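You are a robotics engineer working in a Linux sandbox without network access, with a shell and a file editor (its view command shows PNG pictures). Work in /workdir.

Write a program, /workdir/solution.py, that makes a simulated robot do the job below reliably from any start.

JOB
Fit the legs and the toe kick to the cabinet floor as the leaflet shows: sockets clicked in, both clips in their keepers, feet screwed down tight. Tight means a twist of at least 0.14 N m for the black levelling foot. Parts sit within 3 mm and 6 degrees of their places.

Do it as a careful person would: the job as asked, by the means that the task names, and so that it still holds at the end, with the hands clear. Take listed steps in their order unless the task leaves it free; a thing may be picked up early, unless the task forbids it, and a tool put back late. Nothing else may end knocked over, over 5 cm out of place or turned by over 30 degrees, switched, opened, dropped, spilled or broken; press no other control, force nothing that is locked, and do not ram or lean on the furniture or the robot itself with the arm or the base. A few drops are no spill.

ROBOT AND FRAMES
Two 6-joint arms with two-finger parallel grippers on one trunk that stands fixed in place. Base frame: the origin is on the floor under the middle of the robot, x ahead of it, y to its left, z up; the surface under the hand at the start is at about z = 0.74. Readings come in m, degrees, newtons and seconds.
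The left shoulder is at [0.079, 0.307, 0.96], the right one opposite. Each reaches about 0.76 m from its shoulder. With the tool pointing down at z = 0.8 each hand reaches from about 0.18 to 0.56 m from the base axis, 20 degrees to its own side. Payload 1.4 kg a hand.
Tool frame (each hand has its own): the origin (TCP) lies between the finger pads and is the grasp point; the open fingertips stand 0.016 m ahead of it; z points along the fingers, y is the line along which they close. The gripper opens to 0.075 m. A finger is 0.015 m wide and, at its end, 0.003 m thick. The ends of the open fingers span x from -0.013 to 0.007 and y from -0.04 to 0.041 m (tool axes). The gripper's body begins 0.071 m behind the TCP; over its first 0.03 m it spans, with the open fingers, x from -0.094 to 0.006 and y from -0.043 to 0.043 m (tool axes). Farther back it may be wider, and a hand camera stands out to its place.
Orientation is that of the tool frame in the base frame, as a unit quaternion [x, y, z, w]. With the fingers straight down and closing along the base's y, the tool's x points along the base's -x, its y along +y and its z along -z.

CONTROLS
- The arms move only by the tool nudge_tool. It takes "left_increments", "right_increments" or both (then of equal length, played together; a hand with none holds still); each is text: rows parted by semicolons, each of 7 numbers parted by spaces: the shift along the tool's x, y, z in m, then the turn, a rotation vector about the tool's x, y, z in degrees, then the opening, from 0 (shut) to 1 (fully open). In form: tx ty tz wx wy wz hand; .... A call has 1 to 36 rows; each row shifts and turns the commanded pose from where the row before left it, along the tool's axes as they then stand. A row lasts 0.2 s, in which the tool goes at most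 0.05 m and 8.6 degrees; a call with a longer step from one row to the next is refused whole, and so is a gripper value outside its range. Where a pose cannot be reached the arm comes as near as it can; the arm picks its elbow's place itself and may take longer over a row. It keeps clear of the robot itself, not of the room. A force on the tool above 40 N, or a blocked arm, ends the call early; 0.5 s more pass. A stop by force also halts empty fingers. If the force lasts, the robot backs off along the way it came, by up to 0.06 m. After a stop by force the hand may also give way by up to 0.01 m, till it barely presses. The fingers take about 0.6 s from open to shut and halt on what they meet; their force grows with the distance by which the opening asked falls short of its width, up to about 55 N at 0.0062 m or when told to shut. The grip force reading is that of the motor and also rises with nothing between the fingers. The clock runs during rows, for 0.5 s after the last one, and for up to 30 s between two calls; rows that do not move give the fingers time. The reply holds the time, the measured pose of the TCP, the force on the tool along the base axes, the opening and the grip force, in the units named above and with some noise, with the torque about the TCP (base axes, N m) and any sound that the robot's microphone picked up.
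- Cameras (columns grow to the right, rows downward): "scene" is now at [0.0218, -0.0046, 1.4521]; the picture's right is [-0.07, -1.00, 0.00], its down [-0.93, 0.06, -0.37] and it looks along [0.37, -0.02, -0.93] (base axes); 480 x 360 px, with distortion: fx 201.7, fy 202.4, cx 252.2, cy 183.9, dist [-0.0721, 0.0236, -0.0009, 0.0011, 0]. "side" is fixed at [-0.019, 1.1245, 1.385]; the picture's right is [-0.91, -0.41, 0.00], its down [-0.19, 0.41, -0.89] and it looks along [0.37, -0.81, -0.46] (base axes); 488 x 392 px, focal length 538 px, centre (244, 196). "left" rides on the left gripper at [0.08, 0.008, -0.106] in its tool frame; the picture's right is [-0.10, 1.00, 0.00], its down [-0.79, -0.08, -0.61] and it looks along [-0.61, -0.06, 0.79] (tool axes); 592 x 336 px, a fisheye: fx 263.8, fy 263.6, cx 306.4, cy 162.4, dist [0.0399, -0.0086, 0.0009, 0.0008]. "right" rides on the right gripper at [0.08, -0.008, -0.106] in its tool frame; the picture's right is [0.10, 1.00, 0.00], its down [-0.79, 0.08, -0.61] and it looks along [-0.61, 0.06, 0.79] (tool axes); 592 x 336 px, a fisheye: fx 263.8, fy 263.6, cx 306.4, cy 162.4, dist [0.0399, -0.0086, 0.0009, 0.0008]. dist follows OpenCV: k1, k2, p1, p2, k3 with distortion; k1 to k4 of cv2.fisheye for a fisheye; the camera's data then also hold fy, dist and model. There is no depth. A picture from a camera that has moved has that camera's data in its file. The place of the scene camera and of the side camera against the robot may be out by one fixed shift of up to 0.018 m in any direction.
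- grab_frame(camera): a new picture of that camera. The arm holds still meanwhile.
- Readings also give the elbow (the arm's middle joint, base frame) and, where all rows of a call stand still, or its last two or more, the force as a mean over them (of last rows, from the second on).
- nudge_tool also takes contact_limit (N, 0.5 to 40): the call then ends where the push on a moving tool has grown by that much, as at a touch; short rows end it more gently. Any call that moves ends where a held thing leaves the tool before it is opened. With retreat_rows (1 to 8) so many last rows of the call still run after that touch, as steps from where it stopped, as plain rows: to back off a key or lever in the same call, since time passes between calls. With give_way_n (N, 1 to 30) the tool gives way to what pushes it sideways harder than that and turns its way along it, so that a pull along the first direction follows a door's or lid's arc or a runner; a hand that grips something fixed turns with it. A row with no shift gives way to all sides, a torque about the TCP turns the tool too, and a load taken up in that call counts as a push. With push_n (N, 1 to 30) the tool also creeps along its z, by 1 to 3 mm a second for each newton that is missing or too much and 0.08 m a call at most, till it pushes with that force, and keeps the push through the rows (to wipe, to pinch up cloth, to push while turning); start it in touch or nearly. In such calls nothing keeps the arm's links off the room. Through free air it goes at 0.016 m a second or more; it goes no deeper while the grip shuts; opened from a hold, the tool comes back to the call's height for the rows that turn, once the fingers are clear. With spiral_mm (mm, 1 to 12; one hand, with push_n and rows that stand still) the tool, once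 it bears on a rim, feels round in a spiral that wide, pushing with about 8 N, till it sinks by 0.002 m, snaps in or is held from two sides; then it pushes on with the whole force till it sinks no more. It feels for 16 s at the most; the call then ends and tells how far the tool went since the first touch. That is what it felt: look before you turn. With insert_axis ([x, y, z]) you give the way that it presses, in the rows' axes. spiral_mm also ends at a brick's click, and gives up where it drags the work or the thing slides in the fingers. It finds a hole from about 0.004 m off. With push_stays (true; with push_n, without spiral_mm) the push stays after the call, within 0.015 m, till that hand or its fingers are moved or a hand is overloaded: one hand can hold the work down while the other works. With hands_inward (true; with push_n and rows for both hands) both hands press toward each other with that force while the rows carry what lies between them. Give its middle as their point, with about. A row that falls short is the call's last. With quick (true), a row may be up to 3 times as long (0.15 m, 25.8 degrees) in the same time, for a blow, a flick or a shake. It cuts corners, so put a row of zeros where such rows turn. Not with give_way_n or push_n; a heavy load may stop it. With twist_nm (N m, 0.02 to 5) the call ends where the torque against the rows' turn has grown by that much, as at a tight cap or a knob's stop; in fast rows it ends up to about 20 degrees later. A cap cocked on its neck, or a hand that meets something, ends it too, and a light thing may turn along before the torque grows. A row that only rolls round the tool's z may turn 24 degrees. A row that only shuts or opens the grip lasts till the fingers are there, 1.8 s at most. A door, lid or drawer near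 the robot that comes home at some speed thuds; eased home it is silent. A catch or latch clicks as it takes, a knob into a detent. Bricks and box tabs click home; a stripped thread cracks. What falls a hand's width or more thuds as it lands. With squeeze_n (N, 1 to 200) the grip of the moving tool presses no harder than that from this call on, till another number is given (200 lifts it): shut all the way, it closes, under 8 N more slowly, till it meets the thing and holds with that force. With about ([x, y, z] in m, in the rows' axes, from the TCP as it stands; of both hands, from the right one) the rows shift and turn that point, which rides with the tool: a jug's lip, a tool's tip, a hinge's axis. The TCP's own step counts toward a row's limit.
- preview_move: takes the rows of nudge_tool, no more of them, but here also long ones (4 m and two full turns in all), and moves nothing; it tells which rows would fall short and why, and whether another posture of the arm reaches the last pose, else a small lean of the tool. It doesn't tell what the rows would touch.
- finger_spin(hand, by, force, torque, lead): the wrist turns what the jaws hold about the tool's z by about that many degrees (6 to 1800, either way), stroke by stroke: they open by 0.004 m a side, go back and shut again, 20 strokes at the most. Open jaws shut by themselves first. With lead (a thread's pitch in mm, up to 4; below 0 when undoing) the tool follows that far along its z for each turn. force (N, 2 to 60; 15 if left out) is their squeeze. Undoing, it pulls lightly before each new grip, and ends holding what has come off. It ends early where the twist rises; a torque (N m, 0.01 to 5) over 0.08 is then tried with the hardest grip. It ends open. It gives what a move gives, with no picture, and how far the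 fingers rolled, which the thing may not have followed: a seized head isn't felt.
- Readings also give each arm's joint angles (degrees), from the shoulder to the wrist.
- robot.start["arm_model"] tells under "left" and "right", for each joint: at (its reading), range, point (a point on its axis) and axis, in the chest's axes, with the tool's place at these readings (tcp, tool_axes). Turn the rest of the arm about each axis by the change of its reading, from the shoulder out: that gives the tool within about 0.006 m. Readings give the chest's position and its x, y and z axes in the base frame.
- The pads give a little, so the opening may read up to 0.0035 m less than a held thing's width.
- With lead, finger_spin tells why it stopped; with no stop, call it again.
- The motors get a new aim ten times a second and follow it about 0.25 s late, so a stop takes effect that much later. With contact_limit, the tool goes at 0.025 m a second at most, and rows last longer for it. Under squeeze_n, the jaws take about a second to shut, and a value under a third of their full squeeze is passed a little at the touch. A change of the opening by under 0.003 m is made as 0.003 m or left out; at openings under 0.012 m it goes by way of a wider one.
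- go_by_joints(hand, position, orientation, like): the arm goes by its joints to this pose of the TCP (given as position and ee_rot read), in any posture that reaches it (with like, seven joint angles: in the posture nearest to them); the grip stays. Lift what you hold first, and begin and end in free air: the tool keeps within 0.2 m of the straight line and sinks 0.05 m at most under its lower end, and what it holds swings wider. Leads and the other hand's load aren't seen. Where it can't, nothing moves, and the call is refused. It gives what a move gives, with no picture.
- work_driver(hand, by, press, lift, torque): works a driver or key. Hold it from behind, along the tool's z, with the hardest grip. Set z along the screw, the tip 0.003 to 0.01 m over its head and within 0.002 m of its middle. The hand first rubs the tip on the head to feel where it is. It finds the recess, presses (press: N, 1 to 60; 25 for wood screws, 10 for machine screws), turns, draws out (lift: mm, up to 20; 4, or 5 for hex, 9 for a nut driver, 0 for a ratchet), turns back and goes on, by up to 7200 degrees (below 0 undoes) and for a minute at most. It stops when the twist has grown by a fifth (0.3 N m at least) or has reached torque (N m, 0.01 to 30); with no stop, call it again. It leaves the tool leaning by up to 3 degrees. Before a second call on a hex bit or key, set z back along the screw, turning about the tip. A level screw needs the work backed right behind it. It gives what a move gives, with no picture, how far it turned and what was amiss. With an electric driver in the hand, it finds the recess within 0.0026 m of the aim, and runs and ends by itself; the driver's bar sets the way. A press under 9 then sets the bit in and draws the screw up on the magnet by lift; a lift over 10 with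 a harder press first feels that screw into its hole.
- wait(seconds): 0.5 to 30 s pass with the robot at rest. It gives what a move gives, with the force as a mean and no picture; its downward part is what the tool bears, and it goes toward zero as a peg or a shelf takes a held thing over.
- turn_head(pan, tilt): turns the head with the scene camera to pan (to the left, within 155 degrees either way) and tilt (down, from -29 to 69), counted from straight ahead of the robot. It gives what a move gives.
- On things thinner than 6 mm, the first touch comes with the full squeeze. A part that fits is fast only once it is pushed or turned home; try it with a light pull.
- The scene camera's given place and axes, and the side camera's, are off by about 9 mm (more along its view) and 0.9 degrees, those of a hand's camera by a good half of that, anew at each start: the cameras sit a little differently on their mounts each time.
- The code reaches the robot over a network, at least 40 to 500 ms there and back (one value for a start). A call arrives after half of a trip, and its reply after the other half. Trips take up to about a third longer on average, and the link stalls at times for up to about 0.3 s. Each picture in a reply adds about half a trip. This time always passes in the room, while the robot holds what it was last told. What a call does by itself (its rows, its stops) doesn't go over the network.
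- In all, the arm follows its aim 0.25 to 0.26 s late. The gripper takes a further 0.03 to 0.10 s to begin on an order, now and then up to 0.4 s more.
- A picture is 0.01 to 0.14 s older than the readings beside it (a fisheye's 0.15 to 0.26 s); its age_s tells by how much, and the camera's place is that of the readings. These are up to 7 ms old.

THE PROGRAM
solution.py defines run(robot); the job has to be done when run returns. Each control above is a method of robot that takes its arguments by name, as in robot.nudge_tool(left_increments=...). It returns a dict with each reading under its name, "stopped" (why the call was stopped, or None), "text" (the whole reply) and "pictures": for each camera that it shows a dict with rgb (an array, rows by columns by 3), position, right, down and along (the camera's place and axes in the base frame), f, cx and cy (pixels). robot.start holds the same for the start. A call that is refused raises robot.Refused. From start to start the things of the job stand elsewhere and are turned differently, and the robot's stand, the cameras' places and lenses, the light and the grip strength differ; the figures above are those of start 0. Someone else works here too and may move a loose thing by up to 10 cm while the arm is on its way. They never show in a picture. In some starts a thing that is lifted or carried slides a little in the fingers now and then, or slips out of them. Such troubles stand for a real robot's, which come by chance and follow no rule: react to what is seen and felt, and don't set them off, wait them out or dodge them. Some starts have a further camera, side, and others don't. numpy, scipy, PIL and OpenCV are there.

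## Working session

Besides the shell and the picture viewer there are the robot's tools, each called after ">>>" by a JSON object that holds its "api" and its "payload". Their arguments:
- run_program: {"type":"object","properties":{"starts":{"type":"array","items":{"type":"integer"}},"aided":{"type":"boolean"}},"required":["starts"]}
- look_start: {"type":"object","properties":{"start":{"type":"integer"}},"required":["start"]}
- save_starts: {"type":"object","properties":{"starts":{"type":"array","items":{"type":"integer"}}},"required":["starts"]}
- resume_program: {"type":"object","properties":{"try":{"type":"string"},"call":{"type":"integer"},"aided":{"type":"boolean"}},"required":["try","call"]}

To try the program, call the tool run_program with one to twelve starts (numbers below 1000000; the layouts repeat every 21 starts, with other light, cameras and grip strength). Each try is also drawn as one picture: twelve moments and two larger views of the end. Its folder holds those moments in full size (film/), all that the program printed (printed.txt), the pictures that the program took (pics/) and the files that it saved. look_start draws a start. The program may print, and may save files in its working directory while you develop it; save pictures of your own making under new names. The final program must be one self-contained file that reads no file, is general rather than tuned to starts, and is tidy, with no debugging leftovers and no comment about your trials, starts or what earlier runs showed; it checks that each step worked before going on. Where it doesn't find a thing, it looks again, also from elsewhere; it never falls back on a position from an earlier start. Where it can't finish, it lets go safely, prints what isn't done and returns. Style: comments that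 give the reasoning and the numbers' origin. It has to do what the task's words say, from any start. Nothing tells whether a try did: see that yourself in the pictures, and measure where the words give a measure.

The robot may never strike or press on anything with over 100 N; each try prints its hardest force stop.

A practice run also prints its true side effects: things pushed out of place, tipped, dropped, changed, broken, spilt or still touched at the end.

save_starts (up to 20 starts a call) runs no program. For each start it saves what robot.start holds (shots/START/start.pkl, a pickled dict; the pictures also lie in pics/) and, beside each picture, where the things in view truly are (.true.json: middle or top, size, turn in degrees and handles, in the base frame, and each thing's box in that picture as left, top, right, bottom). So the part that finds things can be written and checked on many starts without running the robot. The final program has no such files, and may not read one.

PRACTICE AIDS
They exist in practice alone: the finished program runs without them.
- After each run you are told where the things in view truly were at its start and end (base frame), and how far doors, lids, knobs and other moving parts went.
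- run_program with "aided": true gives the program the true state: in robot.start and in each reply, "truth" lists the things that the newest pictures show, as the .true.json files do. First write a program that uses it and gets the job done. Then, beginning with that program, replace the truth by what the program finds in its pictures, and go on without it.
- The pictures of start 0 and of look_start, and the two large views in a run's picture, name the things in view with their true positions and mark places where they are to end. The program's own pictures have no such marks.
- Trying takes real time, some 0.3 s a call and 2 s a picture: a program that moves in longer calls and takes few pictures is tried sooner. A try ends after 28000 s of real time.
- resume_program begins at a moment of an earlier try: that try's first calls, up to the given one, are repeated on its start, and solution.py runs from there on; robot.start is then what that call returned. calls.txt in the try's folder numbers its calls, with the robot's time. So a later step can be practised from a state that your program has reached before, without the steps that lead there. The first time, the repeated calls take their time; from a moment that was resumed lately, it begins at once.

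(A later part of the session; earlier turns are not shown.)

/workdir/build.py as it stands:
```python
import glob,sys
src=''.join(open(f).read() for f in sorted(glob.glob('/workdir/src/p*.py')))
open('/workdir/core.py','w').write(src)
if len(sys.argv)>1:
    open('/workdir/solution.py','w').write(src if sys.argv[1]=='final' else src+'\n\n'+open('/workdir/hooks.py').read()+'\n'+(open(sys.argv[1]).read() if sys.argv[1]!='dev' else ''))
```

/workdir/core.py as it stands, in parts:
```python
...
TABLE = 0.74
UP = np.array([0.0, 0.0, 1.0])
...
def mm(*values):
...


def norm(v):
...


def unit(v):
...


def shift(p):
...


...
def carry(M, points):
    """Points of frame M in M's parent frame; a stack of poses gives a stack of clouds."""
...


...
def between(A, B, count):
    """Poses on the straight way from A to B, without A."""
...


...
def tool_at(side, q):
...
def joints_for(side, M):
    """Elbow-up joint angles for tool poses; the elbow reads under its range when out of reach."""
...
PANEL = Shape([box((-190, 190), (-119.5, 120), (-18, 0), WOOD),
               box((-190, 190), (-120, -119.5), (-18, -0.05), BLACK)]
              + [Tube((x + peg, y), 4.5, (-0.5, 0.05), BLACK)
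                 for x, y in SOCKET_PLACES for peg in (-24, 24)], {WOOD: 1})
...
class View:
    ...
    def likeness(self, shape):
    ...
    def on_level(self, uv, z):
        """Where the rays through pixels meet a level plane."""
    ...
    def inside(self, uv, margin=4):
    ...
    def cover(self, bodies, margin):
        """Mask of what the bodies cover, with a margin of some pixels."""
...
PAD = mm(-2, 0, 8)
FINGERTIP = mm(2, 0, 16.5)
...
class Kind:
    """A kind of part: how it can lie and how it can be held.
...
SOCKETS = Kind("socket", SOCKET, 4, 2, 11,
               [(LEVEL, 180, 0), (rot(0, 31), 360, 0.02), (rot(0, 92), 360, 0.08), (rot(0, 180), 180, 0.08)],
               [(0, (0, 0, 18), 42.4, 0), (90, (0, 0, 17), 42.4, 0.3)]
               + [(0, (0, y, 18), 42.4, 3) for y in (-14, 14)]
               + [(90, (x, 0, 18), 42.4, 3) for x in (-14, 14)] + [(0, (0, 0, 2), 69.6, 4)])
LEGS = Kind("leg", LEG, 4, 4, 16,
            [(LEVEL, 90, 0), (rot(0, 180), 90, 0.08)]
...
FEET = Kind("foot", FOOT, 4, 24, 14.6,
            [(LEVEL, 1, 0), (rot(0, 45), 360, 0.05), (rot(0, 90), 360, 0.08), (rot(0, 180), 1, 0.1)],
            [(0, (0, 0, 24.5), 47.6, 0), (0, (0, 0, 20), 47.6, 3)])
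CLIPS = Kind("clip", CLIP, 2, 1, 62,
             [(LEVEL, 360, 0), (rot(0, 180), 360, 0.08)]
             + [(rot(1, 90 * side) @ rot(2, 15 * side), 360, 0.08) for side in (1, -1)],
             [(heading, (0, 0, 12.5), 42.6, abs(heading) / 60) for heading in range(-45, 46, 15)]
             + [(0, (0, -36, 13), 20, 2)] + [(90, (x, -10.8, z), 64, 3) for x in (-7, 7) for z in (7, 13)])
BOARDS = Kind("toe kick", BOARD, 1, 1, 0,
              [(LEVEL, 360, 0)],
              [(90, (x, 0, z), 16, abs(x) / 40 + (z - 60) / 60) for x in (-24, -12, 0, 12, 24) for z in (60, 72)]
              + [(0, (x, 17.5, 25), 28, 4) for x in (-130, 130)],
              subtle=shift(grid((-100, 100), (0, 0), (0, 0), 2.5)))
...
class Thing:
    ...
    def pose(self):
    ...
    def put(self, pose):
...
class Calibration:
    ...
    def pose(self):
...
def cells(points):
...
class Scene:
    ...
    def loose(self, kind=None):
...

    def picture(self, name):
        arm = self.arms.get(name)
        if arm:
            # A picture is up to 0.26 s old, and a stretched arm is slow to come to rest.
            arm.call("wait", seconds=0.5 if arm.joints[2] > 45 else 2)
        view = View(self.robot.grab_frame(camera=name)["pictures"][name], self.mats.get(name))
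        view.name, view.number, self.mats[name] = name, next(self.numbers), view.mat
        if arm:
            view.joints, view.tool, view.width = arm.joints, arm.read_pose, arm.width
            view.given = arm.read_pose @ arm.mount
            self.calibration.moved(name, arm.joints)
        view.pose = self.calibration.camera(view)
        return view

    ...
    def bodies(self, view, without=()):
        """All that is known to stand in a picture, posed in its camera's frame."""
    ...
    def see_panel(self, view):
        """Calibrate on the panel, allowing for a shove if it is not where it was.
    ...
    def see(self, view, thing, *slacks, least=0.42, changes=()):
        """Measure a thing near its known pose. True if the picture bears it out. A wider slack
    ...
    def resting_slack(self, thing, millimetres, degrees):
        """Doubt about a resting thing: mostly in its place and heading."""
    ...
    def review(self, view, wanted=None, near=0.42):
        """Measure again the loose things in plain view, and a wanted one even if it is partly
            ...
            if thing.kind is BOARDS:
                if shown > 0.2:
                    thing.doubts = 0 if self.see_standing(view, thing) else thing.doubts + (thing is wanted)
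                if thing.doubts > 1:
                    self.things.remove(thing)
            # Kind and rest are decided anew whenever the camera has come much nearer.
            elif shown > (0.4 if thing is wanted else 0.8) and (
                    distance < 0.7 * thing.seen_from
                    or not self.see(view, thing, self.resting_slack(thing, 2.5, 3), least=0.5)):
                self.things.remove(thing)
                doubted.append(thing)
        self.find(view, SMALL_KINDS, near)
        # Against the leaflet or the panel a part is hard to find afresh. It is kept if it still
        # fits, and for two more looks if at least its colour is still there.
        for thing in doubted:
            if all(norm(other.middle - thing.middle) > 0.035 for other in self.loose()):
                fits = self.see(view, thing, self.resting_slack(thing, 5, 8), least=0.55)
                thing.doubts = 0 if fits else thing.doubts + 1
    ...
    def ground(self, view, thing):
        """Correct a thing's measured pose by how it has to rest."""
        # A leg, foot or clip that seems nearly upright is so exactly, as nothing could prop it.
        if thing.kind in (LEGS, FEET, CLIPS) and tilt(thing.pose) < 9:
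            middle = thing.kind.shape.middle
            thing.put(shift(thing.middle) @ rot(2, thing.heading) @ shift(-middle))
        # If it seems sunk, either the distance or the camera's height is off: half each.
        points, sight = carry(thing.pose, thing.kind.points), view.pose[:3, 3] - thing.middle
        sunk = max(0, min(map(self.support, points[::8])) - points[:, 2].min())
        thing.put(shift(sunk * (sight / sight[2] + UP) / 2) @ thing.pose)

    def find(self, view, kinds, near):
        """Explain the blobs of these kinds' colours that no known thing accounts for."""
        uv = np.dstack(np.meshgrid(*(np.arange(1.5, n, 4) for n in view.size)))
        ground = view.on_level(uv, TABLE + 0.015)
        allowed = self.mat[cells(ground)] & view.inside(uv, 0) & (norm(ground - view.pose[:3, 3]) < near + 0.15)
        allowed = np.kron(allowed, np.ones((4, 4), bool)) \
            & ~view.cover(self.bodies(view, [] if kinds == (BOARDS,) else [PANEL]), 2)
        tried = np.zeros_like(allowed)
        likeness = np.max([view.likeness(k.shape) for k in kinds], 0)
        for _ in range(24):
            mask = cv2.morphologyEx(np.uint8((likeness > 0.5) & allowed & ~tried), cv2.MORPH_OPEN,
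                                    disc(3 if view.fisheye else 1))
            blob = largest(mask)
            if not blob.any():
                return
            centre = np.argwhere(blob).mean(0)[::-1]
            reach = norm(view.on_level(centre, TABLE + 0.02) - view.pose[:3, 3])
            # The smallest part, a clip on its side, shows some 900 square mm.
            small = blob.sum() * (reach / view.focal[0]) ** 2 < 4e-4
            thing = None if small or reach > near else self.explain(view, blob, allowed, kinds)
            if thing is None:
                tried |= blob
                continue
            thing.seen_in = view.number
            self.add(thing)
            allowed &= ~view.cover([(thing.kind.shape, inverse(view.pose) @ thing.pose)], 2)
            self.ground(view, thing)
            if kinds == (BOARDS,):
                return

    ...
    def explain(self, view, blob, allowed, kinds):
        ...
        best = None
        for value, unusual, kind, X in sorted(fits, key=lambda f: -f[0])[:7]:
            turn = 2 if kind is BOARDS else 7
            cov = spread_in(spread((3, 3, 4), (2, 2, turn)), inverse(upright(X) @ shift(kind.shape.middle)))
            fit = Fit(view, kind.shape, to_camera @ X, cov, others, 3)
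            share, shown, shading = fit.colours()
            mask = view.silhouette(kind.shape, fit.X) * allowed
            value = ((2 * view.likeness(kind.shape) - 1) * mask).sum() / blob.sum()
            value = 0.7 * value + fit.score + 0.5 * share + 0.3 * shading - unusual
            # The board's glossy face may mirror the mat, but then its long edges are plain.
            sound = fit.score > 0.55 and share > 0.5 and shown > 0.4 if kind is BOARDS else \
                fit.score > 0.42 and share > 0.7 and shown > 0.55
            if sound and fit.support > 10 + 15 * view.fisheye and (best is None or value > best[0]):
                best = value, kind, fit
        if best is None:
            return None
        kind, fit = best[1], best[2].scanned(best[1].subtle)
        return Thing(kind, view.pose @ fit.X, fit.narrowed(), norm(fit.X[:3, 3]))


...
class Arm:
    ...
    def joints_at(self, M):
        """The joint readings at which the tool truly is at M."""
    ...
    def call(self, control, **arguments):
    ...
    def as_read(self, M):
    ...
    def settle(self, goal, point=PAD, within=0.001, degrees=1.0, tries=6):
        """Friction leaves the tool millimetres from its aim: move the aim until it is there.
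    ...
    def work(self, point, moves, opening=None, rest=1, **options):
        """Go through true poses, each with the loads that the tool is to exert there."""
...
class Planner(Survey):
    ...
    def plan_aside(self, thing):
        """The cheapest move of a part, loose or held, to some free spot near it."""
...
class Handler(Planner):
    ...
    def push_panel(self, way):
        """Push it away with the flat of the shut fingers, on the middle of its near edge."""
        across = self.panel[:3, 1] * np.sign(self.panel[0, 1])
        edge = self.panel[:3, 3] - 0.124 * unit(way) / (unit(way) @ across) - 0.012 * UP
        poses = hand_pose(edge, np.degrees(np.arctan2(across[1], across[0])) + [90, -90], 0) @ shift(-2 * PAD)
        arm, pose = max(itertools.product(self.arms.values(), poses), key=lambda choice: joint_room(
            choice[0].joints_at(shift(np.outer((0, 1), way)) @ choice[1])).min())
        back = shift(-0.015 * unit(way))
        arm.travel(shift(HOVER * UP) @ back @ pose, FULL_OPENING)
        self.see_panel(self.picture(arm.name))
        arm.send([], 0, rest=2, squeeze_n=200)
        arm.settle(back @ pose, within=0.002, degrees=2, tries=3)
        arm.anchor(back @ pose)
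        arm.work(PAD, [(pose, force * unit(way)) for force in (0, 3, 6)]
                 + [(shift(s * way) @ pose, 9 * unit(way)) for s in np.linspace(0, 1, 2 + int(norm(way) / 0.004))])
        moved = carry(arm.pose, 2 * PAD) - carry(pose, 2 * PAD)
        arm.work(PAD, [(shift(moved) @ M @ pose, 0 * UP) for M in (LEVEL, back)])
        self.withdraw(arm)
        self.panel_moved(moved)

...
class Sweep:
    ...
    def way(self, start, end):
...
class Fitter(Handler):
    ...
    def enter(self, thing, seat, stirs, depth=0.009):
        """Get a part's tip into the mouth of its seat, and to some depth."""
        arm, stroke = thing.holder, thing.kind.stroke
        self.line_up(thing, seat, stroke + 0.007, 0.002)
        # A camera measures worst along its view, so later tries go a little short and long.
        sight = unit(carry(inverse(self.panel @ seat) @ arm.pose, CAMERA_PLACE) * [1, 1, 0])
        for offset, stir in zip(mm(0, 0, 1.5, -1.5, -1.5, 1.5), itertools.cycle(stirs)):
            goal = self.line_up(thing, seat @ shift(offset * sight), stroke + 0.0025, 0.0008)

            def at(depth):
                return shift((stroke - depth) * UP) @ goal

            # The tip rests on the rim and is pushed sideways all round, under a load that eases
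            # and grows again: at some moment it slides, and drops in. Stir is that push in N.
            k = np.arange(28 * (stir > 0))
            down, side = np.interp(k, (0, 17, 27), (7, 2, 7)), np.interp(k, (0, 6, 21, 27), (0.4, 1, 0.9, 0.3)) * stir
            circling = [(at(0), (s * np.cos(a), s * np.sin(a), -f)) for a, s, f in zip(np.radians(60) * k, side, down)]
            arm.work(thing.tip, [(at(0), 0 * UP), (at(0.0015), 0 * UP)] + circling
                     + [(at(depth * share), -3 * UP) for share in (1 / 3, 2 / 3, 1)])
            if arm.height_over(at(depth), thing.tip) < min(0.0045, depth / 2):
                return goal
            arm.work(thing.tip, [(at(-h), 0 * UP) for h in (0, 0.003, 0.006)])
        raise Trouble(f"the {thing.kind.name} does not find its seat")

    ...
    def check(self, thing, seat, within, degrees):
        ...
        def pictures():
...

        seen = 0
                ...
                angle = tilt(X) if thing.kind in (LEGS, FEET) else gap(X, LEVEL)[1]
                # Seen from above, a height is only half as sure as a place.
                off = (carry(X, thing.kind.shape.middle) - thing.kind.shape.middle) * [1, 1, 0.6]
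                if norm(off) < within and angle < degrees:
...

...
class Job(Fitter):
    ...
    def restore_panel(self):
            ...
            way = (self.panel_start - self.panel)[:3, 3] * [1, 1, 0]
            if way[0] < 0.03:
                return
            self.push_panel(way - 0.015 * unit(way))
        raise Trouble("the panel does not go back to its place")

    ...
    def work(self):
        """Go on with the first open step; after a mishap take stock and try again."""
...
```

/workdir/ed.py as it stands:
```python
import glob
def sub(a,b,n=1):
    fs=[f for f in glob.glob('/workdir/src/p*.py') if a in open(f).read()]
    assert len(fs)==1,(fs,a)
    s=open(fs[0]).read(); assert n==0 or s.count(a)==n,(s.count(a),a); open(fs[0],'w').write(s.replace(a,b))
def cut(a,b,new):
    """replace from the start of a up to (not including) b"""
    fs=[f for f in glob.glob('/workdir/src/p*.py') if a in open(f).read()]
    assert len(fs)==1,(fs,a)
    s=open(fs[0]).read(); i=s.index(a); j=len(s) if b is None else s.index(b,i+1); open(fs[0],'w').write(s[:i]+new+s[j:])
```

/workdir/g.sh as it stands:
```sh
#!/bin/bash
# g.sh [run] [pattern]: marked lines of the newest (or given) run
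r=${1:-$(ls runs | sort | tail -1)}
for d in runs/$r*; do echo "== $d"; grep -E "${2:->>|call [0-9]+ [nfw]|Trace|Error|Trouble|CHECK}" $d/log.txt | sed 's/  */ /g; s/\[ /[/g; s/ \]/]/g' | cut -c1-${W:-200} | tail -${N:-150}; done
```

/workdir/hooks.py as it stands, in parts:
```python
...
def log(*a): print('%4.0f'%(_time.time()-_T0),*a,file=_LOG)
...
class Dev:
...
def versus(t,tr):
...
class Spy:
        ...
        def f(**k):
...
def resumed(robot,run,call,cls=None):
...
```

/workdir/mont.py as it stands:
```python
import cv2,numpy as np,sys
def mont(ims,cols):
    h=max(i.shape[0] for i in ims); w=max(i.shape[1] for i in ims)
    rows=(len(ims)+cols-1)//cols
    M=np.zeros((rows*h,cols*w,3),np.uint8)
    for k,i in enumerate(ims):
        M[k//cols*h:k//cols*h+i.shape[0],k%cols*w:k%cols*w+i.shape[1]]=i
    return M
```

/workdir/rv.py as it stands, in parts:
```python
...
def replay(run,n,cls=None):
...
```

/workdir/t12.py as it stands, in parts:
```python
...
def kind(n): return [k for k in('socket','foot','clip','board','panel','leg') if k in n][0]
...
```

View /workdir/tmp/a.png

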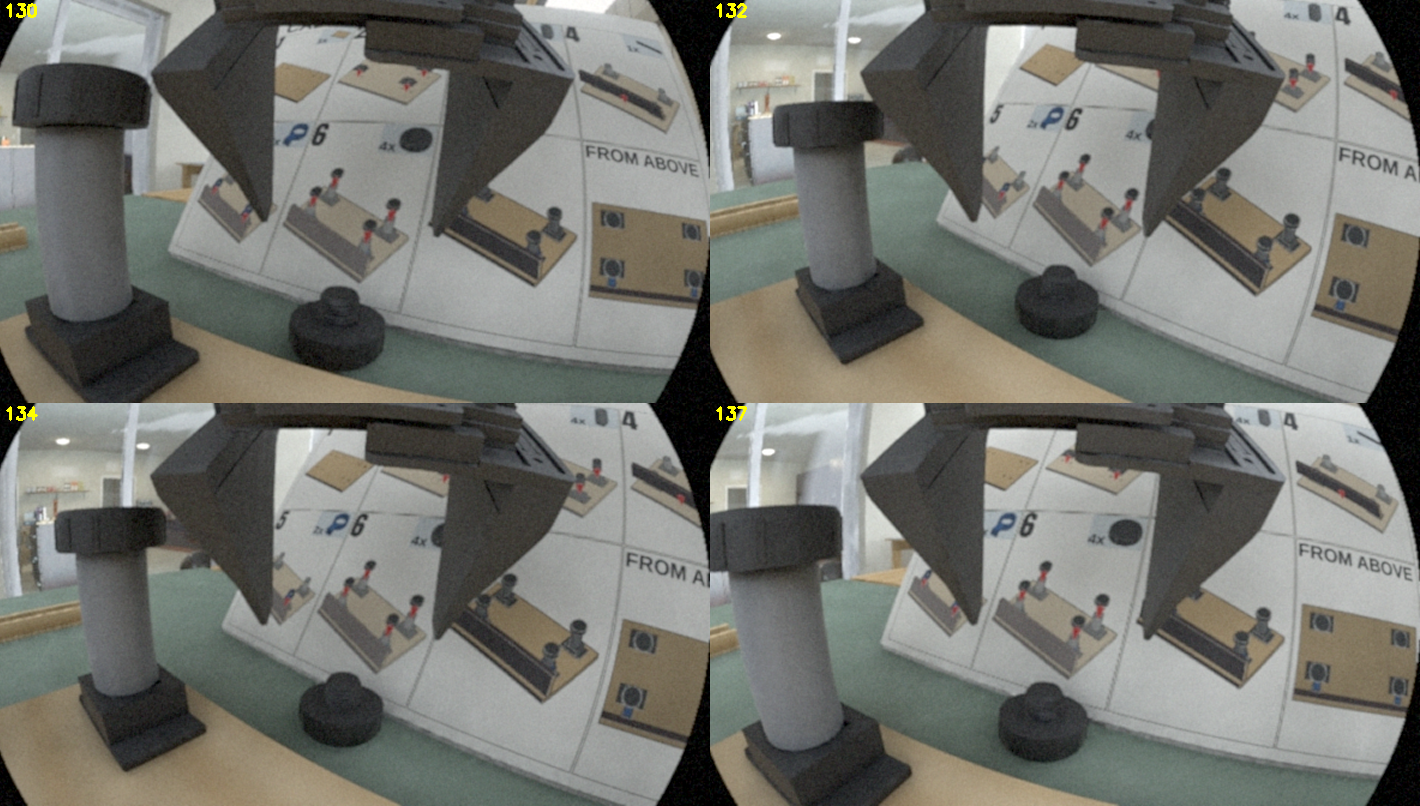

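```bash
cd /workdir && cat > ed20.py <<'EOF'
from ed import *
# A: overturned parts
sub('''    def picture(self, name):
        arm = self.arms.get(name)''','''    def sunk(self, kind, pose):
        """How far a part at this pose would reach into what it stands on."""
        points = carry(pose, kind.points)
        return max(0, min(map(self.support, points[::8])) - points[:, 2].min())

    def picture(self, name):
        arm = self.arms.get(name)''')
sub('''                    or not self.see(view, thing, self.resting_slack(thing, 2.5, 3), least=0.5)):''',
'''                    or not self.see(view, thing, self.resting_slack(thing, 2.5, 3), least=0.5)
                    or self.sunk(thing.kind, thing.pose) > 0.007):''')
sub('''        points, sight = carry(thing.pose, thing.kind.points), view.pose[:3, 3] - thing.middle
        sunk = max(0, min(map(self.support, points[::8])) - points[:, 2].min())
        thing.put(shift(sunk * (sight / sight[2] + UP) / 2) @ thing.pose)''',
'''        sight = view.pose[:3, 3] - thing.middle
        thing.put(shift(self.sunk(thing.kind, thing.pose) * (sight / sight[2] + UP) / 2) @ thing.pose)''')
cut('''        ground = view.on_level(uv, TABLE + 0.015)
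''','''        likeness = np.max([view.likeness(k.shape) for k in kinds], 0)''',
'''        free = ~view.cover(self.bodies(view, [] if kinds == (BOARDS,) else [PANEL]), 2)

        def over_mat(height):
            ground = view.on_level(uv, TABLE + height)
            within = self.mat[cells(ground)] & view.inside(uv, 0) & (norm(ground - view.pose[:3, 3]) < near + 0.15)
            return np.kron(within, np.ones((4, 4), bool)) & free

        # A part stands on the mat, but its top may show against the leaflet.
        tried = ~over_mat(0.015)
        allowed = ~tried | over_mat(0.05)
''')
sub('''            value = 0.7 * value + fit.score + 0.5 * share + 0.3 * shading - unusual
''','''            value = 0.7 * value + fit.score + 0.5 * share + 0.3 * shading - unusual
            if view.fisheye:
                value -= (self.sunk(kind, view.pose @ fit.X) / 0.02) ** 2
''')
# E
sub('''                # Seen from above, a height is only half as sure as a place.
                off = (carry(X, thing.kind.shape.middle) - thing.kind.shape.middle) * [1, 1, 0.6]''',
'''                # Seen from above, a height is less sure than a place; least so that of a clip,
                # whose tongue is hidden, and which was felt to go down.
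                off = carry(X, thing.kind.shape.middle) - thing.kind.shape.middle
                off[2] *= 0.3 if thing.kind is CLIPS else 0.6''')
# F
sub('''            if way[0] < 0.03:
                return
            self.push_panel(way - 0.015 * unit(way))''','''            if way[0] < 0.035:
                return
            self.push_panel(way - 0.015 * unit(way))''')
EOF
python3 ed20.py && python3 build.py && cat > t65.py <<'EOF'
from rv import *
import rv
for n in (130,132,133,134,136,137,138,142):
    S,v=replay('048_start112',n); lg=rv.log; rv.log=lambda *a:None
    S.see_panel(v); w=S.loose(FEET); S.review(v,w[0] if w else None); rv.log=lg
    print(n,[versus(t,Dev.truth) for t in S.loose()])
EOF
python3 t65.py
```

```text
130 ['socket!=toe kick [-187  112  -38] y-0 t92/0 d0.26', 'foot [ 0 -3  1] y0 t178/180 d0.16']
132 ['socket!=toe kick [-187  112  -38] y-0 t92/0 d0.26', 'foot [-3 -5  4] y0 t179/180 d0.17']
133 ['socket!=toe kick [-187  112  -38] y-0 t92/0 d0.26', 'foot [-2 -3  2] y0 t178/180 d0.24']
134 ['socket!=toe kick [-187  112  -38] y-0 t92/0 d0.26', 'foot [-3 -5  4] y0 t179/180 d0.17']
136 ['socket!=toe kick [-187  112  -38] y-0 t92/0 d0.26', 'foot [-13  -9   1] y0 t0/180 d0.29']
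137 ['socket!=toe kick [-187  112  -38] y-0 t92/0 d0.26', 'foot [-3 -2  4] y0 t180/180 d0.16']
138 ['socket!=toe kick [-187  112  -38] y-0 t92/0 d0.26', 'foot [-2 -3  3] y0 t179/180 d0.23']
142 ['socket!=toe kick [-187  112  -38] y-0 t92/0 d0.26', 'foot [-3 -4  4] y0 t179/180 d0.24']
```

```bash
cd /workdir && grep -nE "push_panel|TROUBLE|work [0-9]+  F" runs/048_start125/log.txt | tail -22 | sed 's/  */ /g' | cut -c1-200; cat t64.py
```

```text
1242:2030 >> work 1464 F [ 3.4 -0.9 -0.2] T [0.01, 0.04, -0.01] w64.2
1249:2039 >> work 1473 F [-0.9 1.1 2.4] T [-0.01, -0.03, 0.34] w46.5
1250:2041 >> work 1474 F [0.8 1.1 1.7] T [0.01, -0.02, 0.34] w46.5
1251:2042 >> work 1475 F [-2.1 0.7 1.8] T [-0.05, 0.04, 0.41] w46.5
1252:2043 >> work 1476 F [-3.1 2. 0. ] T [-0.03, 0.01, 0.6] w46.5
1260:2048 == push_panel [75. -0.5 0. ] call 1481
1264:2065 >> work 1489 F [-16.6 -0.4 5.9] T [0.05, 0.31, 0.11] w0.0
1265:2066 >> work 1490 F [ 3. 2.9 -0.7] T [-0.03, 0.05, 0.02] w0.0
1270:2072 == done push_panel [493.3 -28.4 757.9] [-0.1 -0. 91.3] panel err [-1.7 -5.4 -0.1] -0.7
1272:2072 == push_panel [28.3 -0.2 0. ] call 1497
1275:2079 >> work 1503 F [-17.1 -2.7 3.7] T [0.03, 0.13, -0.04] w0.0
1276:2080 >> work 1504 F [ 2.8 2.7 -1. ] T [-0.02, 0.06, 0.02] w0.0
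1281:2086 == done push_panel [502. -28.9 757.9] [-0.1 -0. 91.4] panel err [-1. -5.9 -0.1] -0.6
1283:2086 == push_panel [19.6 0.1 0. ] call 1511
1286:2093 >> work 1517 F [-17.2 -2.4 2.3] T [0.03, 0.01, -0.04] w0.0
1287:2094 >> work 1518 F [ 2.9 2.8 -1.4] T [0.02, 0.03, 0.07] w0.0
1292:2100 == done push_panel [506.4 -29.5 757.9] [-0.1 -0. 91.5] panel err [-0.6 -6.5 -0.1] -0.5
1293:2100 !! TROUBLE the panel does not go back to its place call 1525 pic 182 attempt restore_panel
1296:2100 == push_panel [15.2 0.4 0. ] call 1525
1299:2107 >> work 1532 F [-15.3 -1.9 1.5] T [-0.06, 0.0, 0.16] w0.0
1300:2108 >> work 1533 F [ 2.7 2.1 -0.9] T [-0.01, 0.03, 0.06] w0.0
1305:2114 == done push_panel [508.6 -29.6 757.9] [-0.1 -0. 91.5] panel err [-1.4 -6.6 -0.1] -0.5
# offline replay of watch pictures: error along the sight, across, z
from rv import *
import rv,re,time; rv.log=lambda *a:None
kind=sys.argv[1]; R={}
for run in sys.argv[2:]:
  for dd in sorted(glob.glob(f'/workdir/runs/{run}*')):
    run=dd.split('/')[-1]; k=None; g=0
    for l in open(dd+'/log.txt'):
        m=re.search(r'>> grasped (\w+)',l)
        if m: k=m[1]; g+=1; c=0
        m=re.search(r'>> watch (\d+)',l)
        if m and k==kind:
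            c+=1
            if c!=2: continue
            S,v=replay(run,int(m[1])); t=S.arms[v.name].load
            try: ok=S.watch(t,v)
            except Trouble: print(run,m[1],'trouble'); continue
            seat=seat_of(t); s=rel(t,seat); n=[float(x) for x in re.findall(r'-?\d+\.\d*',s)]
            X=inverse(S.panel@seat)@t.pose; c0={'socket':(0,0,5.5),'leg':(0,0,39),'foot':(0,0,15.5),'clip':(0,-11,10)}[kind]
            e=carry(X,mm(*c0))*1000-c0-n[6:9]
            eye=carry(inverse(S.panel@seat),v.pose[:3,3]); u=unit(eye*[1,1,0]); w=np.cross(UP,u)
            ang=abs(np.degrees(np.arctan(u[1]/u[0]))); lean=180-tilt(t.holder.pose)
            print(run,m[1],ok,'az%.0f lean%.0f el%.0f'%(ang,lean,np.degrees(np.arcsin(unit(eye-X[:3,3])[2]))),'toward %.1f across %.1f z %.1f'%(e@u,e@w,e[2]),'q%.2f w%.1f'%(Dev.last.quality,v.width*1000))
            R.setdefault((ang>45),[]).append([e@u,e@w,e[2]])
for k,r in R.items(): print(k,len(r),np.mean(r,0),np.std(r,0))
```

```bash
cd /workdir && time python3 t64.py socket 047 048 2>&1 | grep -E "az(0|1|2|3|4|5|6|7|8|9|[0-3][0-9]) |az[0-9]+ .*xx|True|False" | awk '{print}' | sort -k4 | cut -c1-140 | tail -70
```

```text
True 59 [-0.1  0.2  0.6] [0.8 0.4 0.6]
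False 8 [1.  0.3 0.5] [1.1 0.5 0.5]
048_start115 32 True az2 lean23 el39 toward 0.4 across -0.1 z 0.7 q0.69 w41.1
048_start116 17 True az2 lean31 el28 toward 0.8 across 0.2 z 1.0 q0.69 w42.5
047_start111 20 True az2 lean31 el30 toward -0.8 across 0.7 z -0.1 q0.72 w42.0
047_start105 34 True az3 lean31 el30 toward 1.8 across 0.8 z 0.5 q0.64 w40.8
047_start109 27 True az4 lean16 el44 toward -0.3 across 1.0 z -0.2 q0.71 w41.0
048_start116 26 True az4 lean30 el30 toward 2.0 across -0.5 z 0.3 q0.66 w42.7
048_start117 25 True az6 lean23 el36 toward 2.3 across 0.6 z 0.9 q0.60 w42.8
048_start114 34 True az6 lean24 el38 toward 1.9 across -0.0 z 1.0 q0.68 w41.2
048_start116 40 True az81 lean0 el57 toward -0.4 across 0.6 z 0.3 q0.70 w41.0
048_start114 38 True az82 lean0 el60 toward -0.2 across 0.2 z 0.5 q0.69 w40.9
047_start111 24 True az82 lean1 el57 toward 0.3 across 0.1 z 1.3 q0.68 w40.8
048_start113 34 True az83 lean1 el56 toward -0.6 across 0.2 z 0.7 q0.67 w40.9
048_start113 27 True az83 lean1 el56 toward 0.5 across -0.2 z 0.4 q0.65 w40.9
048_start117 41 True az83 lean1 el57 toward -0.6 across 0.4 z 0.5 q0.66 w41.0
047_start108 28 True az83 lean1 el57 toward -0.9 across -0.2 z -0.0 q0.63 w41.0
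047_start110 32 True az83 lean1 el58 toward -0.6 across 0.4 z 1.3 q0.68 w41.1
047_start106 39 True az83 lean1 el58 toward -1.1 across -0.2 z 0.9 q0.69 w41.0
047_start105 24 True az83 lean31 el29 toward 0.7 across 0.2 z 1.2 q0.69 w41.0
047_start109 33 True az84 lean1 el57 toward -1.0 across 0.2 z -0.6 q0.64 w41.0
047_start107 16 True az84 lean2 el58 toward 0.3 across 0.3 z 1.6 q0.70 w40.9
048_start140 33 True az84 lean23 el37 toward 0.8 across 1.0 z 0.9 q0.64 w40.9
048_start113 23 True az84 lean7 el50 toward -0.3 across -0.1 z 0.8 q0.65 w40.9
048_start113 16 True az84 lean7 el51 toward -0.5 across -0.0 z 0.6 q0.67 w40.9
047_start106 27 True az84 lean7 el53 toward -0.2 across 0.1 z 1.3 q0.70 w41.0
048_start116 22 True az84 lean8 el51 toward 0.1 across 0.3 z 0.4 q0.69 w41.0
048_start117 21 True az84 lean8 el52 toward -0.4 across 1.0 z 0.3 q0.69 w41.0
047_start107 26 True az85 lean0 el58 toward 0.1 across 0.5 z 1.3 q0.69 w40.9
048_start125 27 True az85 lean0 el58 toward 1.0 across 0.2 z 1.1 q0.71 w40.9
047_start108 22 True az85 lean16 el44 toward -0.8 across 0.2 z 0.1 q0.63 w41.0
048_start114 29 True az85 lean16 el45 toward -0.3 across 0.1 z 0.3 q0.67 w40.9
047_start110 20 True az85 lean24 el36 toward 0.2 across 0.0 z 1.0 q0.65 w41.1
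048_start116 36 True az85 lean24 el36 toward 0.5 across 0.4 z 1.4 q0.64 w41.0
048_start140 23 True az85 lean30 el30 toward 0.7 across 1.1 z 0.2 q0.70 w40.9
047_start110 40 True az85 lean8 el49 toward 0.0 across -0.4 z -0.1 q0.70 w41.1
048_start117 35 True az85 lean8 el51 toward -0.6 across -0.1 z 0.2 q0.72 w41.0
047_start105 54 True az86 lean1 el58 toward 0.4 across -0.6 z 0.7 q0.68 w41.0
047_start119 34 True az86 lean1 el59 toward 0.9 across 0.3 z 1.3 q0.70 w40.9
047_start111 16 True az86 lean24 el35 toward 1.2 across 0.0 z 0.9 q0.66 w41.0
048_start125 15 True az86 lean24 el35 toward 2.0 across 0.4 z 1.0 q0.70 w40.9
047_start105 29 True az86 lean24 el37 toward -0.2 across 0.3 z 0.2 q0.67 w41.0
048_start112 23 True az86 lean24 el38 toward 0.2 across 0.1 z 0.9 q0.62 w41.0
048_start115 24 True az86 lean31 el31 toward 0.5 across 0.4 z 1.1 q0.64 w41.0
048_start117 17 True az86 lean32 el29 toward 0.2 across 0.4 z 1.2 q0.69 w41.0
047_start109 23 True az86 lean7 el51 toward -1.6 across 0.1 z -0.9 q0.67 w41.0
048_start115 38 True az86 lean8 el54 toward -1.1 across 0.5 z -0.3 q0.66 w41.0
048_start112 27 True az87 lean0 el57 toward -1.1 across 0.3 z -0.2 q0.68 w40.8
048_start112 17 True az87 lean16 el43 toward -1.3 across 0.2 z -0.0 q0.69 w40.8
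047_start119 24 True az87 lean16 el44 toward 1.0 across 0.2 z 1.3 q0.71 w40.9
047_start111 30 True az87 lean2 el58 toward -0.6 across 0.1 z -0.1 q0.69 w40.8
047_start107 30 True az87 lean24 el35 toward 0.2 across -0.6 z 0.9 q0.61 w40.9
047_start105 45 True az87 lean29 el32 toward -1.0 across -0.6 z 0.8 q0.63 w41.1
047_start110 26 True az87 lean31 el28 toward -0.1 across -0.4 z 0.7 q0.68 w41.1
047_start107 20 True az87 lean8 el51 toward -0.6 across -0.2 z 0.3 q0.69 w40.9
047_start119 42 True az87 lean9 el49 toward -0.2 across -0.1 z -0.1 q0.66 w40.9
048_start140 42 True az87 lean9 el50 toward 1.5 across 0.1 z 0.3 q0.62 w40.9
047_start108 34 True az88 lean1 el58 toward 0.4 across 0.2 z 0.6 q0.73 w41.0
048_start125 33 True az88 lean10 el51 toward 0.2 across -0.9 z -0.2 q0.70 w40.9
047_start108 16 True az88 lean16 el44 toward 0.8 across 0.2 z 1.1 q0.70 w41.0
048_start125 23 True az88 lean23 el39 toward 0.3 across 0.3 z 0.5 q0.70 w41.2
048_start112 31 True az88 lean24 el35 toward -1.4 across 0.2 z 0.7 q0.63 w41.0
047_start106 19 True az88 lean24 el36 toward -0.0 across -0.1 z 0.2 q0.69 w41.0
048_start140 27 True az88 lean31 el30 toward 0.6 across 1.3 z 0.3 q0.64 w40.9
048_start115 28 True az88 lean31 el32 toward -1.6 across 0.8 z -0.2 q0.66 w41.1
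047_start109 19 True az88 lean38 el22 toward -1.2 across 0.1 z -0.6 q0.55 w41.0
048_start114 25 True az89 lean25 el35 toward 0.4 across 0.7 z 1.0 q0.62 w40.9
047_start119 28 True az89 lean32 el28 toward 0.2 across 0.0 z 0.3 q0.67 w40.9
047_start106 33 True az89 lean32 el29 toward 0.4 across 0.2 z 1.1 q0.69 w40.6
real	0m35.152s
user	0m34.743s
sys	0m0.324s
```

```bash
cd /workdir && cat > ed21.py <<'EOF'
from ed import *
sub('''LEGS = Kind("leg"''','''# Seen from its end it hides a peg, and is measured twice as badly.
SOCKETS.blindness += 2 * np.abs(SOCKETS.grasps[:, 1, 1])
LEGS = Kind("leg"''')
sub('mm(0, 0, 1.5, -1.5, -1.5, 1.5)','mm(0, 0, 1.5, -1.5, -1.5, 1.5, -2.5, 2.5)')
sub('''        arm.work(PAD, [(pose, force * unit(way)) for force in (0, 3, 6)]
                 + [(shift(s * way) @ pose, 9 * unit(way)) for s''','''        arm.work(PAD, [(pose, force * unit(way)) for force in (0, 3, 6, 9)]
                 + [(shift(s * way) @ pose, 12 * unit(way)) for s''')
EOF
python3 ed21.py && cat > e9.py <<'EOF'
@guarded
def run(robot):
    S=resumed(robot,'048_start140',48); arm=S.arms['left']
    m=S.plan_aside(min(S.loose(CLIPS),key=lambda t:norm(t.middle-[.805,.367,.75])))
    o=arm.send
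    def send(*a,**k):
        r=o(*a,**k); f=arm.off(m.entry,FINGERTIP); log('>> send',f[:3]*1000,np.degrees(f[3:]),'q',arm.joints,'aimq',joints_for(1,arm.aim),'F',arm.force,r['short'])
        for _ in range(2):
            arm.call('wait',seconds=0.7); f=arm.off(m.entry,FINGERTIP); log('>>    wait',f[:3]*1000,np.degrees(f[3:]),'q',arm.joints)
        return r
    arm.send=send
    log('>> entry q',arm.joints_at(m.entry),'pick',arm.joints_at(m.pick))
    arm.send([], 4.5 * m.width, rest=2)
    arm.settle(m.entry, FINGERTIP, 0.0015, 2, tries=6)
EOF
python3 build.py e9.py
```

```text
(no output)
```

>>> {"api": "resume_program", "payload": {"try": "048_start140", "call": 48, "aided": true}}

```text
start 140: the program ran to its end; ended at 158 s after 21 calls; force stops 0; side effects: none; picture: runs/049_start140/film.png
truly, at the start (base frame, m): cabinet floor panel middle [0.525, 0.102, 0.749], turned 85.0 degrees; grey cabinet leg middle [0.599, 0.424, 0.779], turned -3.0 degrees; grey cabinet leg middle [0.626, 0.346, 0.779], turned -67.0 degrees; grey cabinet leg middle [0.312, -0.148, 0.779], turned 110.0 degrees; grey cabinet leg middle [0.491, -0.349, 0.779], turned 51.0 degrees; blue toe kick clip middle [0.804, 0.373, 0.75], turned 98.0 degrees; blue toe kick clip middle [0.698, -0.261, 0.75], turned 129.0 degrees; brown toe kick board middle [0.319, 0.113, 0.782], turned -84.0 degrees; black leg socket middle [0.406, -0.33, 0.756], turned -36.0 degrees; black levelling foot middle [0.386, 0.352, 0.755], turned 163.0 degrees; black leg socket middle [0.781, -0.167, 0.756], turned -1.0 degrees; black levelling foot middle [0.557, 0.572, 0.755], turned 68.0 degrees; black leg socket middle [0.557, -0.393, 0.756], turned 94.0 degrees; black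 levelling foot middle [0.532, 0.367, 0.755], turned -141.0 degrees; black leg socket middle [0.596, -0.258, 0.758], turned 94.0 degrees; black levelling foot middle [0.406, 0.578, 0.755], turned 65.0 degrees
truly, at the end (base frame, m): cabinet floor panel middle [0.525, 0.102, 0.749], turned 85.0 degrees; grey cabinet leg middle [0.599, 0.424, 0.779], turned -3.0 degrees; grey cabinet leg middle [0.626, 0.346, 0.779], turned -67.0 degrees; grey cabinet leg middle [0.312, -0.148, 0.779], turned 110.0 degrees; grey cabinet leg middle [0.491, -0.349, 0.779], turned 51.0 degrees; blue toe kick clip middle [0.804, 0.373, 0.75], turned 98.0 degrees; blue toe kick clip middle [0.698, -0.261, 0.75], turned 129.0 degrees; brown toe kick board middle [0.319, 0.113, 0.782], turned -84.0 degrees; black leg socket middle [0.406, -0.33, 0.756], turned -36.0 degrees; black levelling foot middle [0.386, 0.352, 0.755], turned 163.0 degrees; black leg socket middle [0.781, -0.167, 0.756], turned -1.0 degrees; black levelling foot middle [0.557, 0.572, 0.755], turned 68.0 degrees; black leg socket middle [0.557, -0.393, 0.756], turned 94.0 degrees; black levelling foot middle [0.532, 0.367, 0.755], turned -141.0 degrees; black leg socket middle [0.596, -0.258, 0.758], turned 94.0 degrees; black levelling foot middle [0.406, 0.578, 0.755], turned 65.0 degrees
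```

```bash
cd /workdir && W=260 ./g.sh "" ">>|Trace|Error|plan|call"
```

```text
== runs/049_start140
 42 plan DRAG clip [805 367 751] left c36.0 w4 lean50 [8.2 85.6 32.5 12.1 3.4 93.8] [-63.5 29.4 0.] 1.0s
 42 >> entry q [8. 77.3 46.9 5.9 3.5 93.9] pick [8.2 85.6 32.5 12.1 3.4 93.8]
 43 >> send [8.8 4.8 -42.4] [-0.1 -0.2 0.7] q [7.8 69.1 53.4 7.8 3.2 93.5] aimq [8. 69.3 53.2 7.5 3.4 93.8] F [-5.6 0.1 1.4] False
 43 >> wait [8.8 4.9 -42.4] [-0.1 -0.2 0.7] q [7.8 69.1 53.4 7.8 3.2 93.6]
 43 >> wait [8.7 4.9 -42.4] [-0.1 -0.2 0.7] q [7.8 69.1 53.4 7.8 3.2 93.6]
 44 >> send [-1.6 -2. -3.6] [0.8 0.1 -0.7] q [8.2 77.5 45.9 6.8 3.3 94.9] aimq [8.2 77.6 46.6 5.8 3.7 94.2] F [-4.1 -0.4 1.] False
 45 >> wait [-1.4 -2. -3.1] [0.8 0.1 -0.7] q [8.2 77.5 46. 6.8 3.4 94.9]
 45 >> wait [-1.5 -2.1 -3.1] [0.8 0.1 -0.7] q [8.2 77.5 46. 6.8 3.4 94.9]
 46 >> send [2. 0.1 4.] [-0.2 -0.3 -0.1] q [8. 77.4 47.6 5.6 3.8 93.8] aimq [8. 77.4 47.5 4.9 3.8 93.2] F [-4.6 -0.2 1.] False
 46 >> wait [1.9 -0. 4.] [-0.2 -0.3 -0.1] q [8. 77.4 47.5 5.6 3.8 93.7]
 47 >> wait [1.8 -0. 3.9] [-0.2 -0.3 -0.1] q [8. 77.4 47.5 5.6 3.8 93.7]
 48 >> send [-3. -2.2 -4.] [-0.1 0.7 0.] q [8.2 77.6 46.2 5.7 3.3 93.8] aimq [8.1 77.4 46.9 5.3 3.5 93.4] F [-6. -0.8 1.4] False
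 48 >> wait [-3.7 -2.7 -5.2] [-0.2 0.8 0.2] q [8.2 77.6 45.8 5.7 3.3 93.6]
 49 >> wait [-3.8 -2.7 -5.3] [-0.2 1. 0.1] q [8.2 77.7 45.8 5.7 3.3 93.6]
 49 >> send [1.2 1.2 0.4] [0.1 -0.1 0.3] q [8. 77.1 47.3 6. 3.3 93.8] aimq [7.9 77.2 47.7 5.7 3.7 93.6] F [1. 0.8 0.5] False
 50 >> wait [1.1 1.3 0.5] [0. -0.2 0.3] q [8. 77.2 47.2 6. 3.3 93.8]
 50 >> wait [1.1 1.3 0.5] [0. -0.2 0.3] q [8. 77.2 47.2 6. 3.3 93.8]
 51 >> send [1.6 0.5 1.8] [0.3 -0.5 -0.3] q [8. 77.2 47.3 6.2 3.6 94.3] aimq [7.9 77.4 47.3 5.7 3.9 93.8] F [1.1 0.3 0.8] False
 51 >> wait [1.7 0.3 2.1] [0.1 -0.4 -0.5] q [8. 77.2 47.3 6.2 3.7 94.3]
 51 >> wait [1.8 0.4 2.3] [0.1 -0.4 -0.5] q [8. 77.2 47.3 6.2 3.7 94.3]
 52 >> send [0.4 0.2 -0.3] [0.2 -0.1 0.2] q [8.1 77.3 46.8 6.2 3.1 93.9] aimq [8. 77.6 46.7 5.6 3.6 93.4] F [-6.1 0.1 1.4] False
 53 >> wait [0.3 0.2 -0.3] [0.2 -0.1 0.2] q [8.1 77.3 46.8 6.2 3.2 93.9]
 53 >> wait [0.2 0.3 -0.3] [0.2 -0. 0.2] q [8.1 77.3 46.7 6.2 3.2 93.9]
```

```bash
cd /workdir && cat > e9.py <<'EOF'
@guarded
def run(robot):
    S=resumed(robot,'048_start140',48); arm=S.arms['left']
    m=S.plan_aside(min(S.loose(CLIPS),key=lambda t:norm(t.middle-[.805,.367,.75])))
    arm.send([], 4.5 * m.width, rest=2)
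    rng=np.random.default_rng(0)
    for n,hold,up in ((2,1,7),(5,1,7),(5,3,7),(3,3,12),(9,2,7)):
        out=[]
        for k in range(6):
            aim=arm.as_read(shift(rng.normal(size=3)*0.002+0.01*UP)@m.entry)
            away = tool_at(arm.side, joints_for(arm.side, shift(up/1000 * UP) @ aim) + [0.5, 0, 0, 0, -1.4, 1.5])
            arm.send([away]*(1+hold)+[*between(away, aim, n)], rest=1)
            out.append((carry(arm.read_pose,FINGERTIP)-carry(aim,FINGERTIP))*1000)
        log('>>',n,hold,up,'sd',np.std(out,0),'z',np.array(out)[:,2],'y',np.array(out)[:,1])
EOF
python3 build.py e9.py
```

```text
(no output)
```

>>> {"api": "resume_program", "payload": {"try": "048_start140", "call": 48, "aided": false}}

```text
start 140: the program ran to its end; ended at 203 s after 31 calls; force stops 0; side effects: none; picture: runs/050_start140/film.png
truly, at the start (base frame, m): cabinet floor panel middle [0.525, 0.102, 0.749], turned 85.0 degrees; grey cabinet leg middle [0.599, 0.424, 0.779], turned -3.0 degrees; grey cabinet leg middle [0.626, 0.346, 0.779], turned -67.0 degrees; grey cabinet leg middle [0.312, -0.148, 0.779], turned 110.0 degrees; grey cabinet leg middle [0.491, -0.349, 0.779], turned 51.0 degrees; blue toe kick clip middle [0.804, 0.373, 0.75], turned 98.0 degrees; blue toe kick clip middle [0.698, -0.261, 0.75], turned 129.0 degrees; brown toe kick board middle [0.319, 0.113, 0.782], turned -84.0 degrees; black leg socket middle [0.406, -0.33, 0.756], turned -36.0 degrees; black levelling foot middle [0.386, 0.352, 0.755], turned 163.0 degrees; black leg socket middle [0.781, -0.167, 0.756], turned -1.0 degrees; black levelling foot middle [0.557, 0.572, 0.755], turned 68.0 degrees; black leg socket middle [0.557, -0.393, 0.756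], turned 94.0 degrees; black levelling foot middle [0.532, 0.367, 0.755], turned -141.0 degrees; black leg socket middle [0.596, -0.258, 0.758], turned 94.0 degrees; black levelling foot middle [0.406, 0.578, 0.755], turned 65.0 degrees
truly, at the end (base frame, m): cabinet floor panel middle [0.525, 0.102, 0.749], turned 85.0 degrees; grey cabinet leg middle [0.599, 0.424, 0.779], turned -3.0 degrees; grey cabinet leg middle [0.626, 0.346, 0.779], turned -67.0 degrees; grey cabinet leg middle [0.312, -0.148, 0.779], turned 110.0 degrees; grey cabinet leg middle [0.491, -0.349, 0.779], turned 51.0 degrees; blue toe kick clip middle [0.804, 0.373, 0.75], turned 98.0 degrees; blue toe kick clip middle [0.698, -0.261, 0.75], turned 129.0 degrees; brown toe kick board middle [0.319, 0.113, 0.782], turned -84.0 degrees; black leg socket middle [0.406, -0.33, 0.756], turned -36.0 degrees; black levelling foot middle [0.386, 0.352, 0.755], turned 163.0 degrees; black leg socket middle [0.781, -0.167, 0.756], turned -1.0 degrees; black levelling foot middle [0.557, 0.572, 0.755], turned 68.0 degrees; black leg socket middle [0.557, -0.393, 0.756], turned 94.0 degrees; black levelling foot middle [0.532, 0.367, 0.755], turned -141.0 degrees; black leg socket middle [0.596, -0.258, 0.758], turned 94.0 degrees; black levelling foot middle [0.406, 0.578, 0.755], turned 65.0 degrees
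```

```bash
cd /workdir && W=260 ./g.sh "" ">>|Trace|Error|plan|call"
```

```text
== runs/050_start140
 1 plan DRAG clip [805 367 751] left c36.0 w4 lean50 [8.2 85.6 32.5 12.1 3.4 93.8] [-63.5 29.4 0.] 1.0s
 5 >> 2 1 7 sd [1.4 0.4 2.5] z [2.6 1.3 4.1 -2.7 -1.2 3.4] y [-0.9 -0.6 0.5 -0.5 -0.2 -0.4]
 10 >> 5 1 7 sd [1.3 0.6 1.9] z [5.6 5.1 0.2 2.5 2.2 4.6] y [0.4 0.5 -0.4 -0.7 -1.2 -1.]
 15 >> 5 3 7 sd [1.9 0.7 3.4] z [-0.9 1.2 1.4 -0.4 5.3 -6.] y [-0.3 0.6 -1.6 -1. 0.2 -1.]
 20 >> 3 3 12 sd [0.8 0.8 1.1] z [0.2 1.2 1.5 -1.1 -0.9 -1.2] y [-1.4 -0.8 1.2 0. -1.1 -0.6]
 27 >> 9 2 7 sd [1.3 0.7 2.7] z [3.4 0.1 0.7 -1. -4.3 -3.8] y [-0.1 -1. -1.4 -0.4 -2. -1.7]
```

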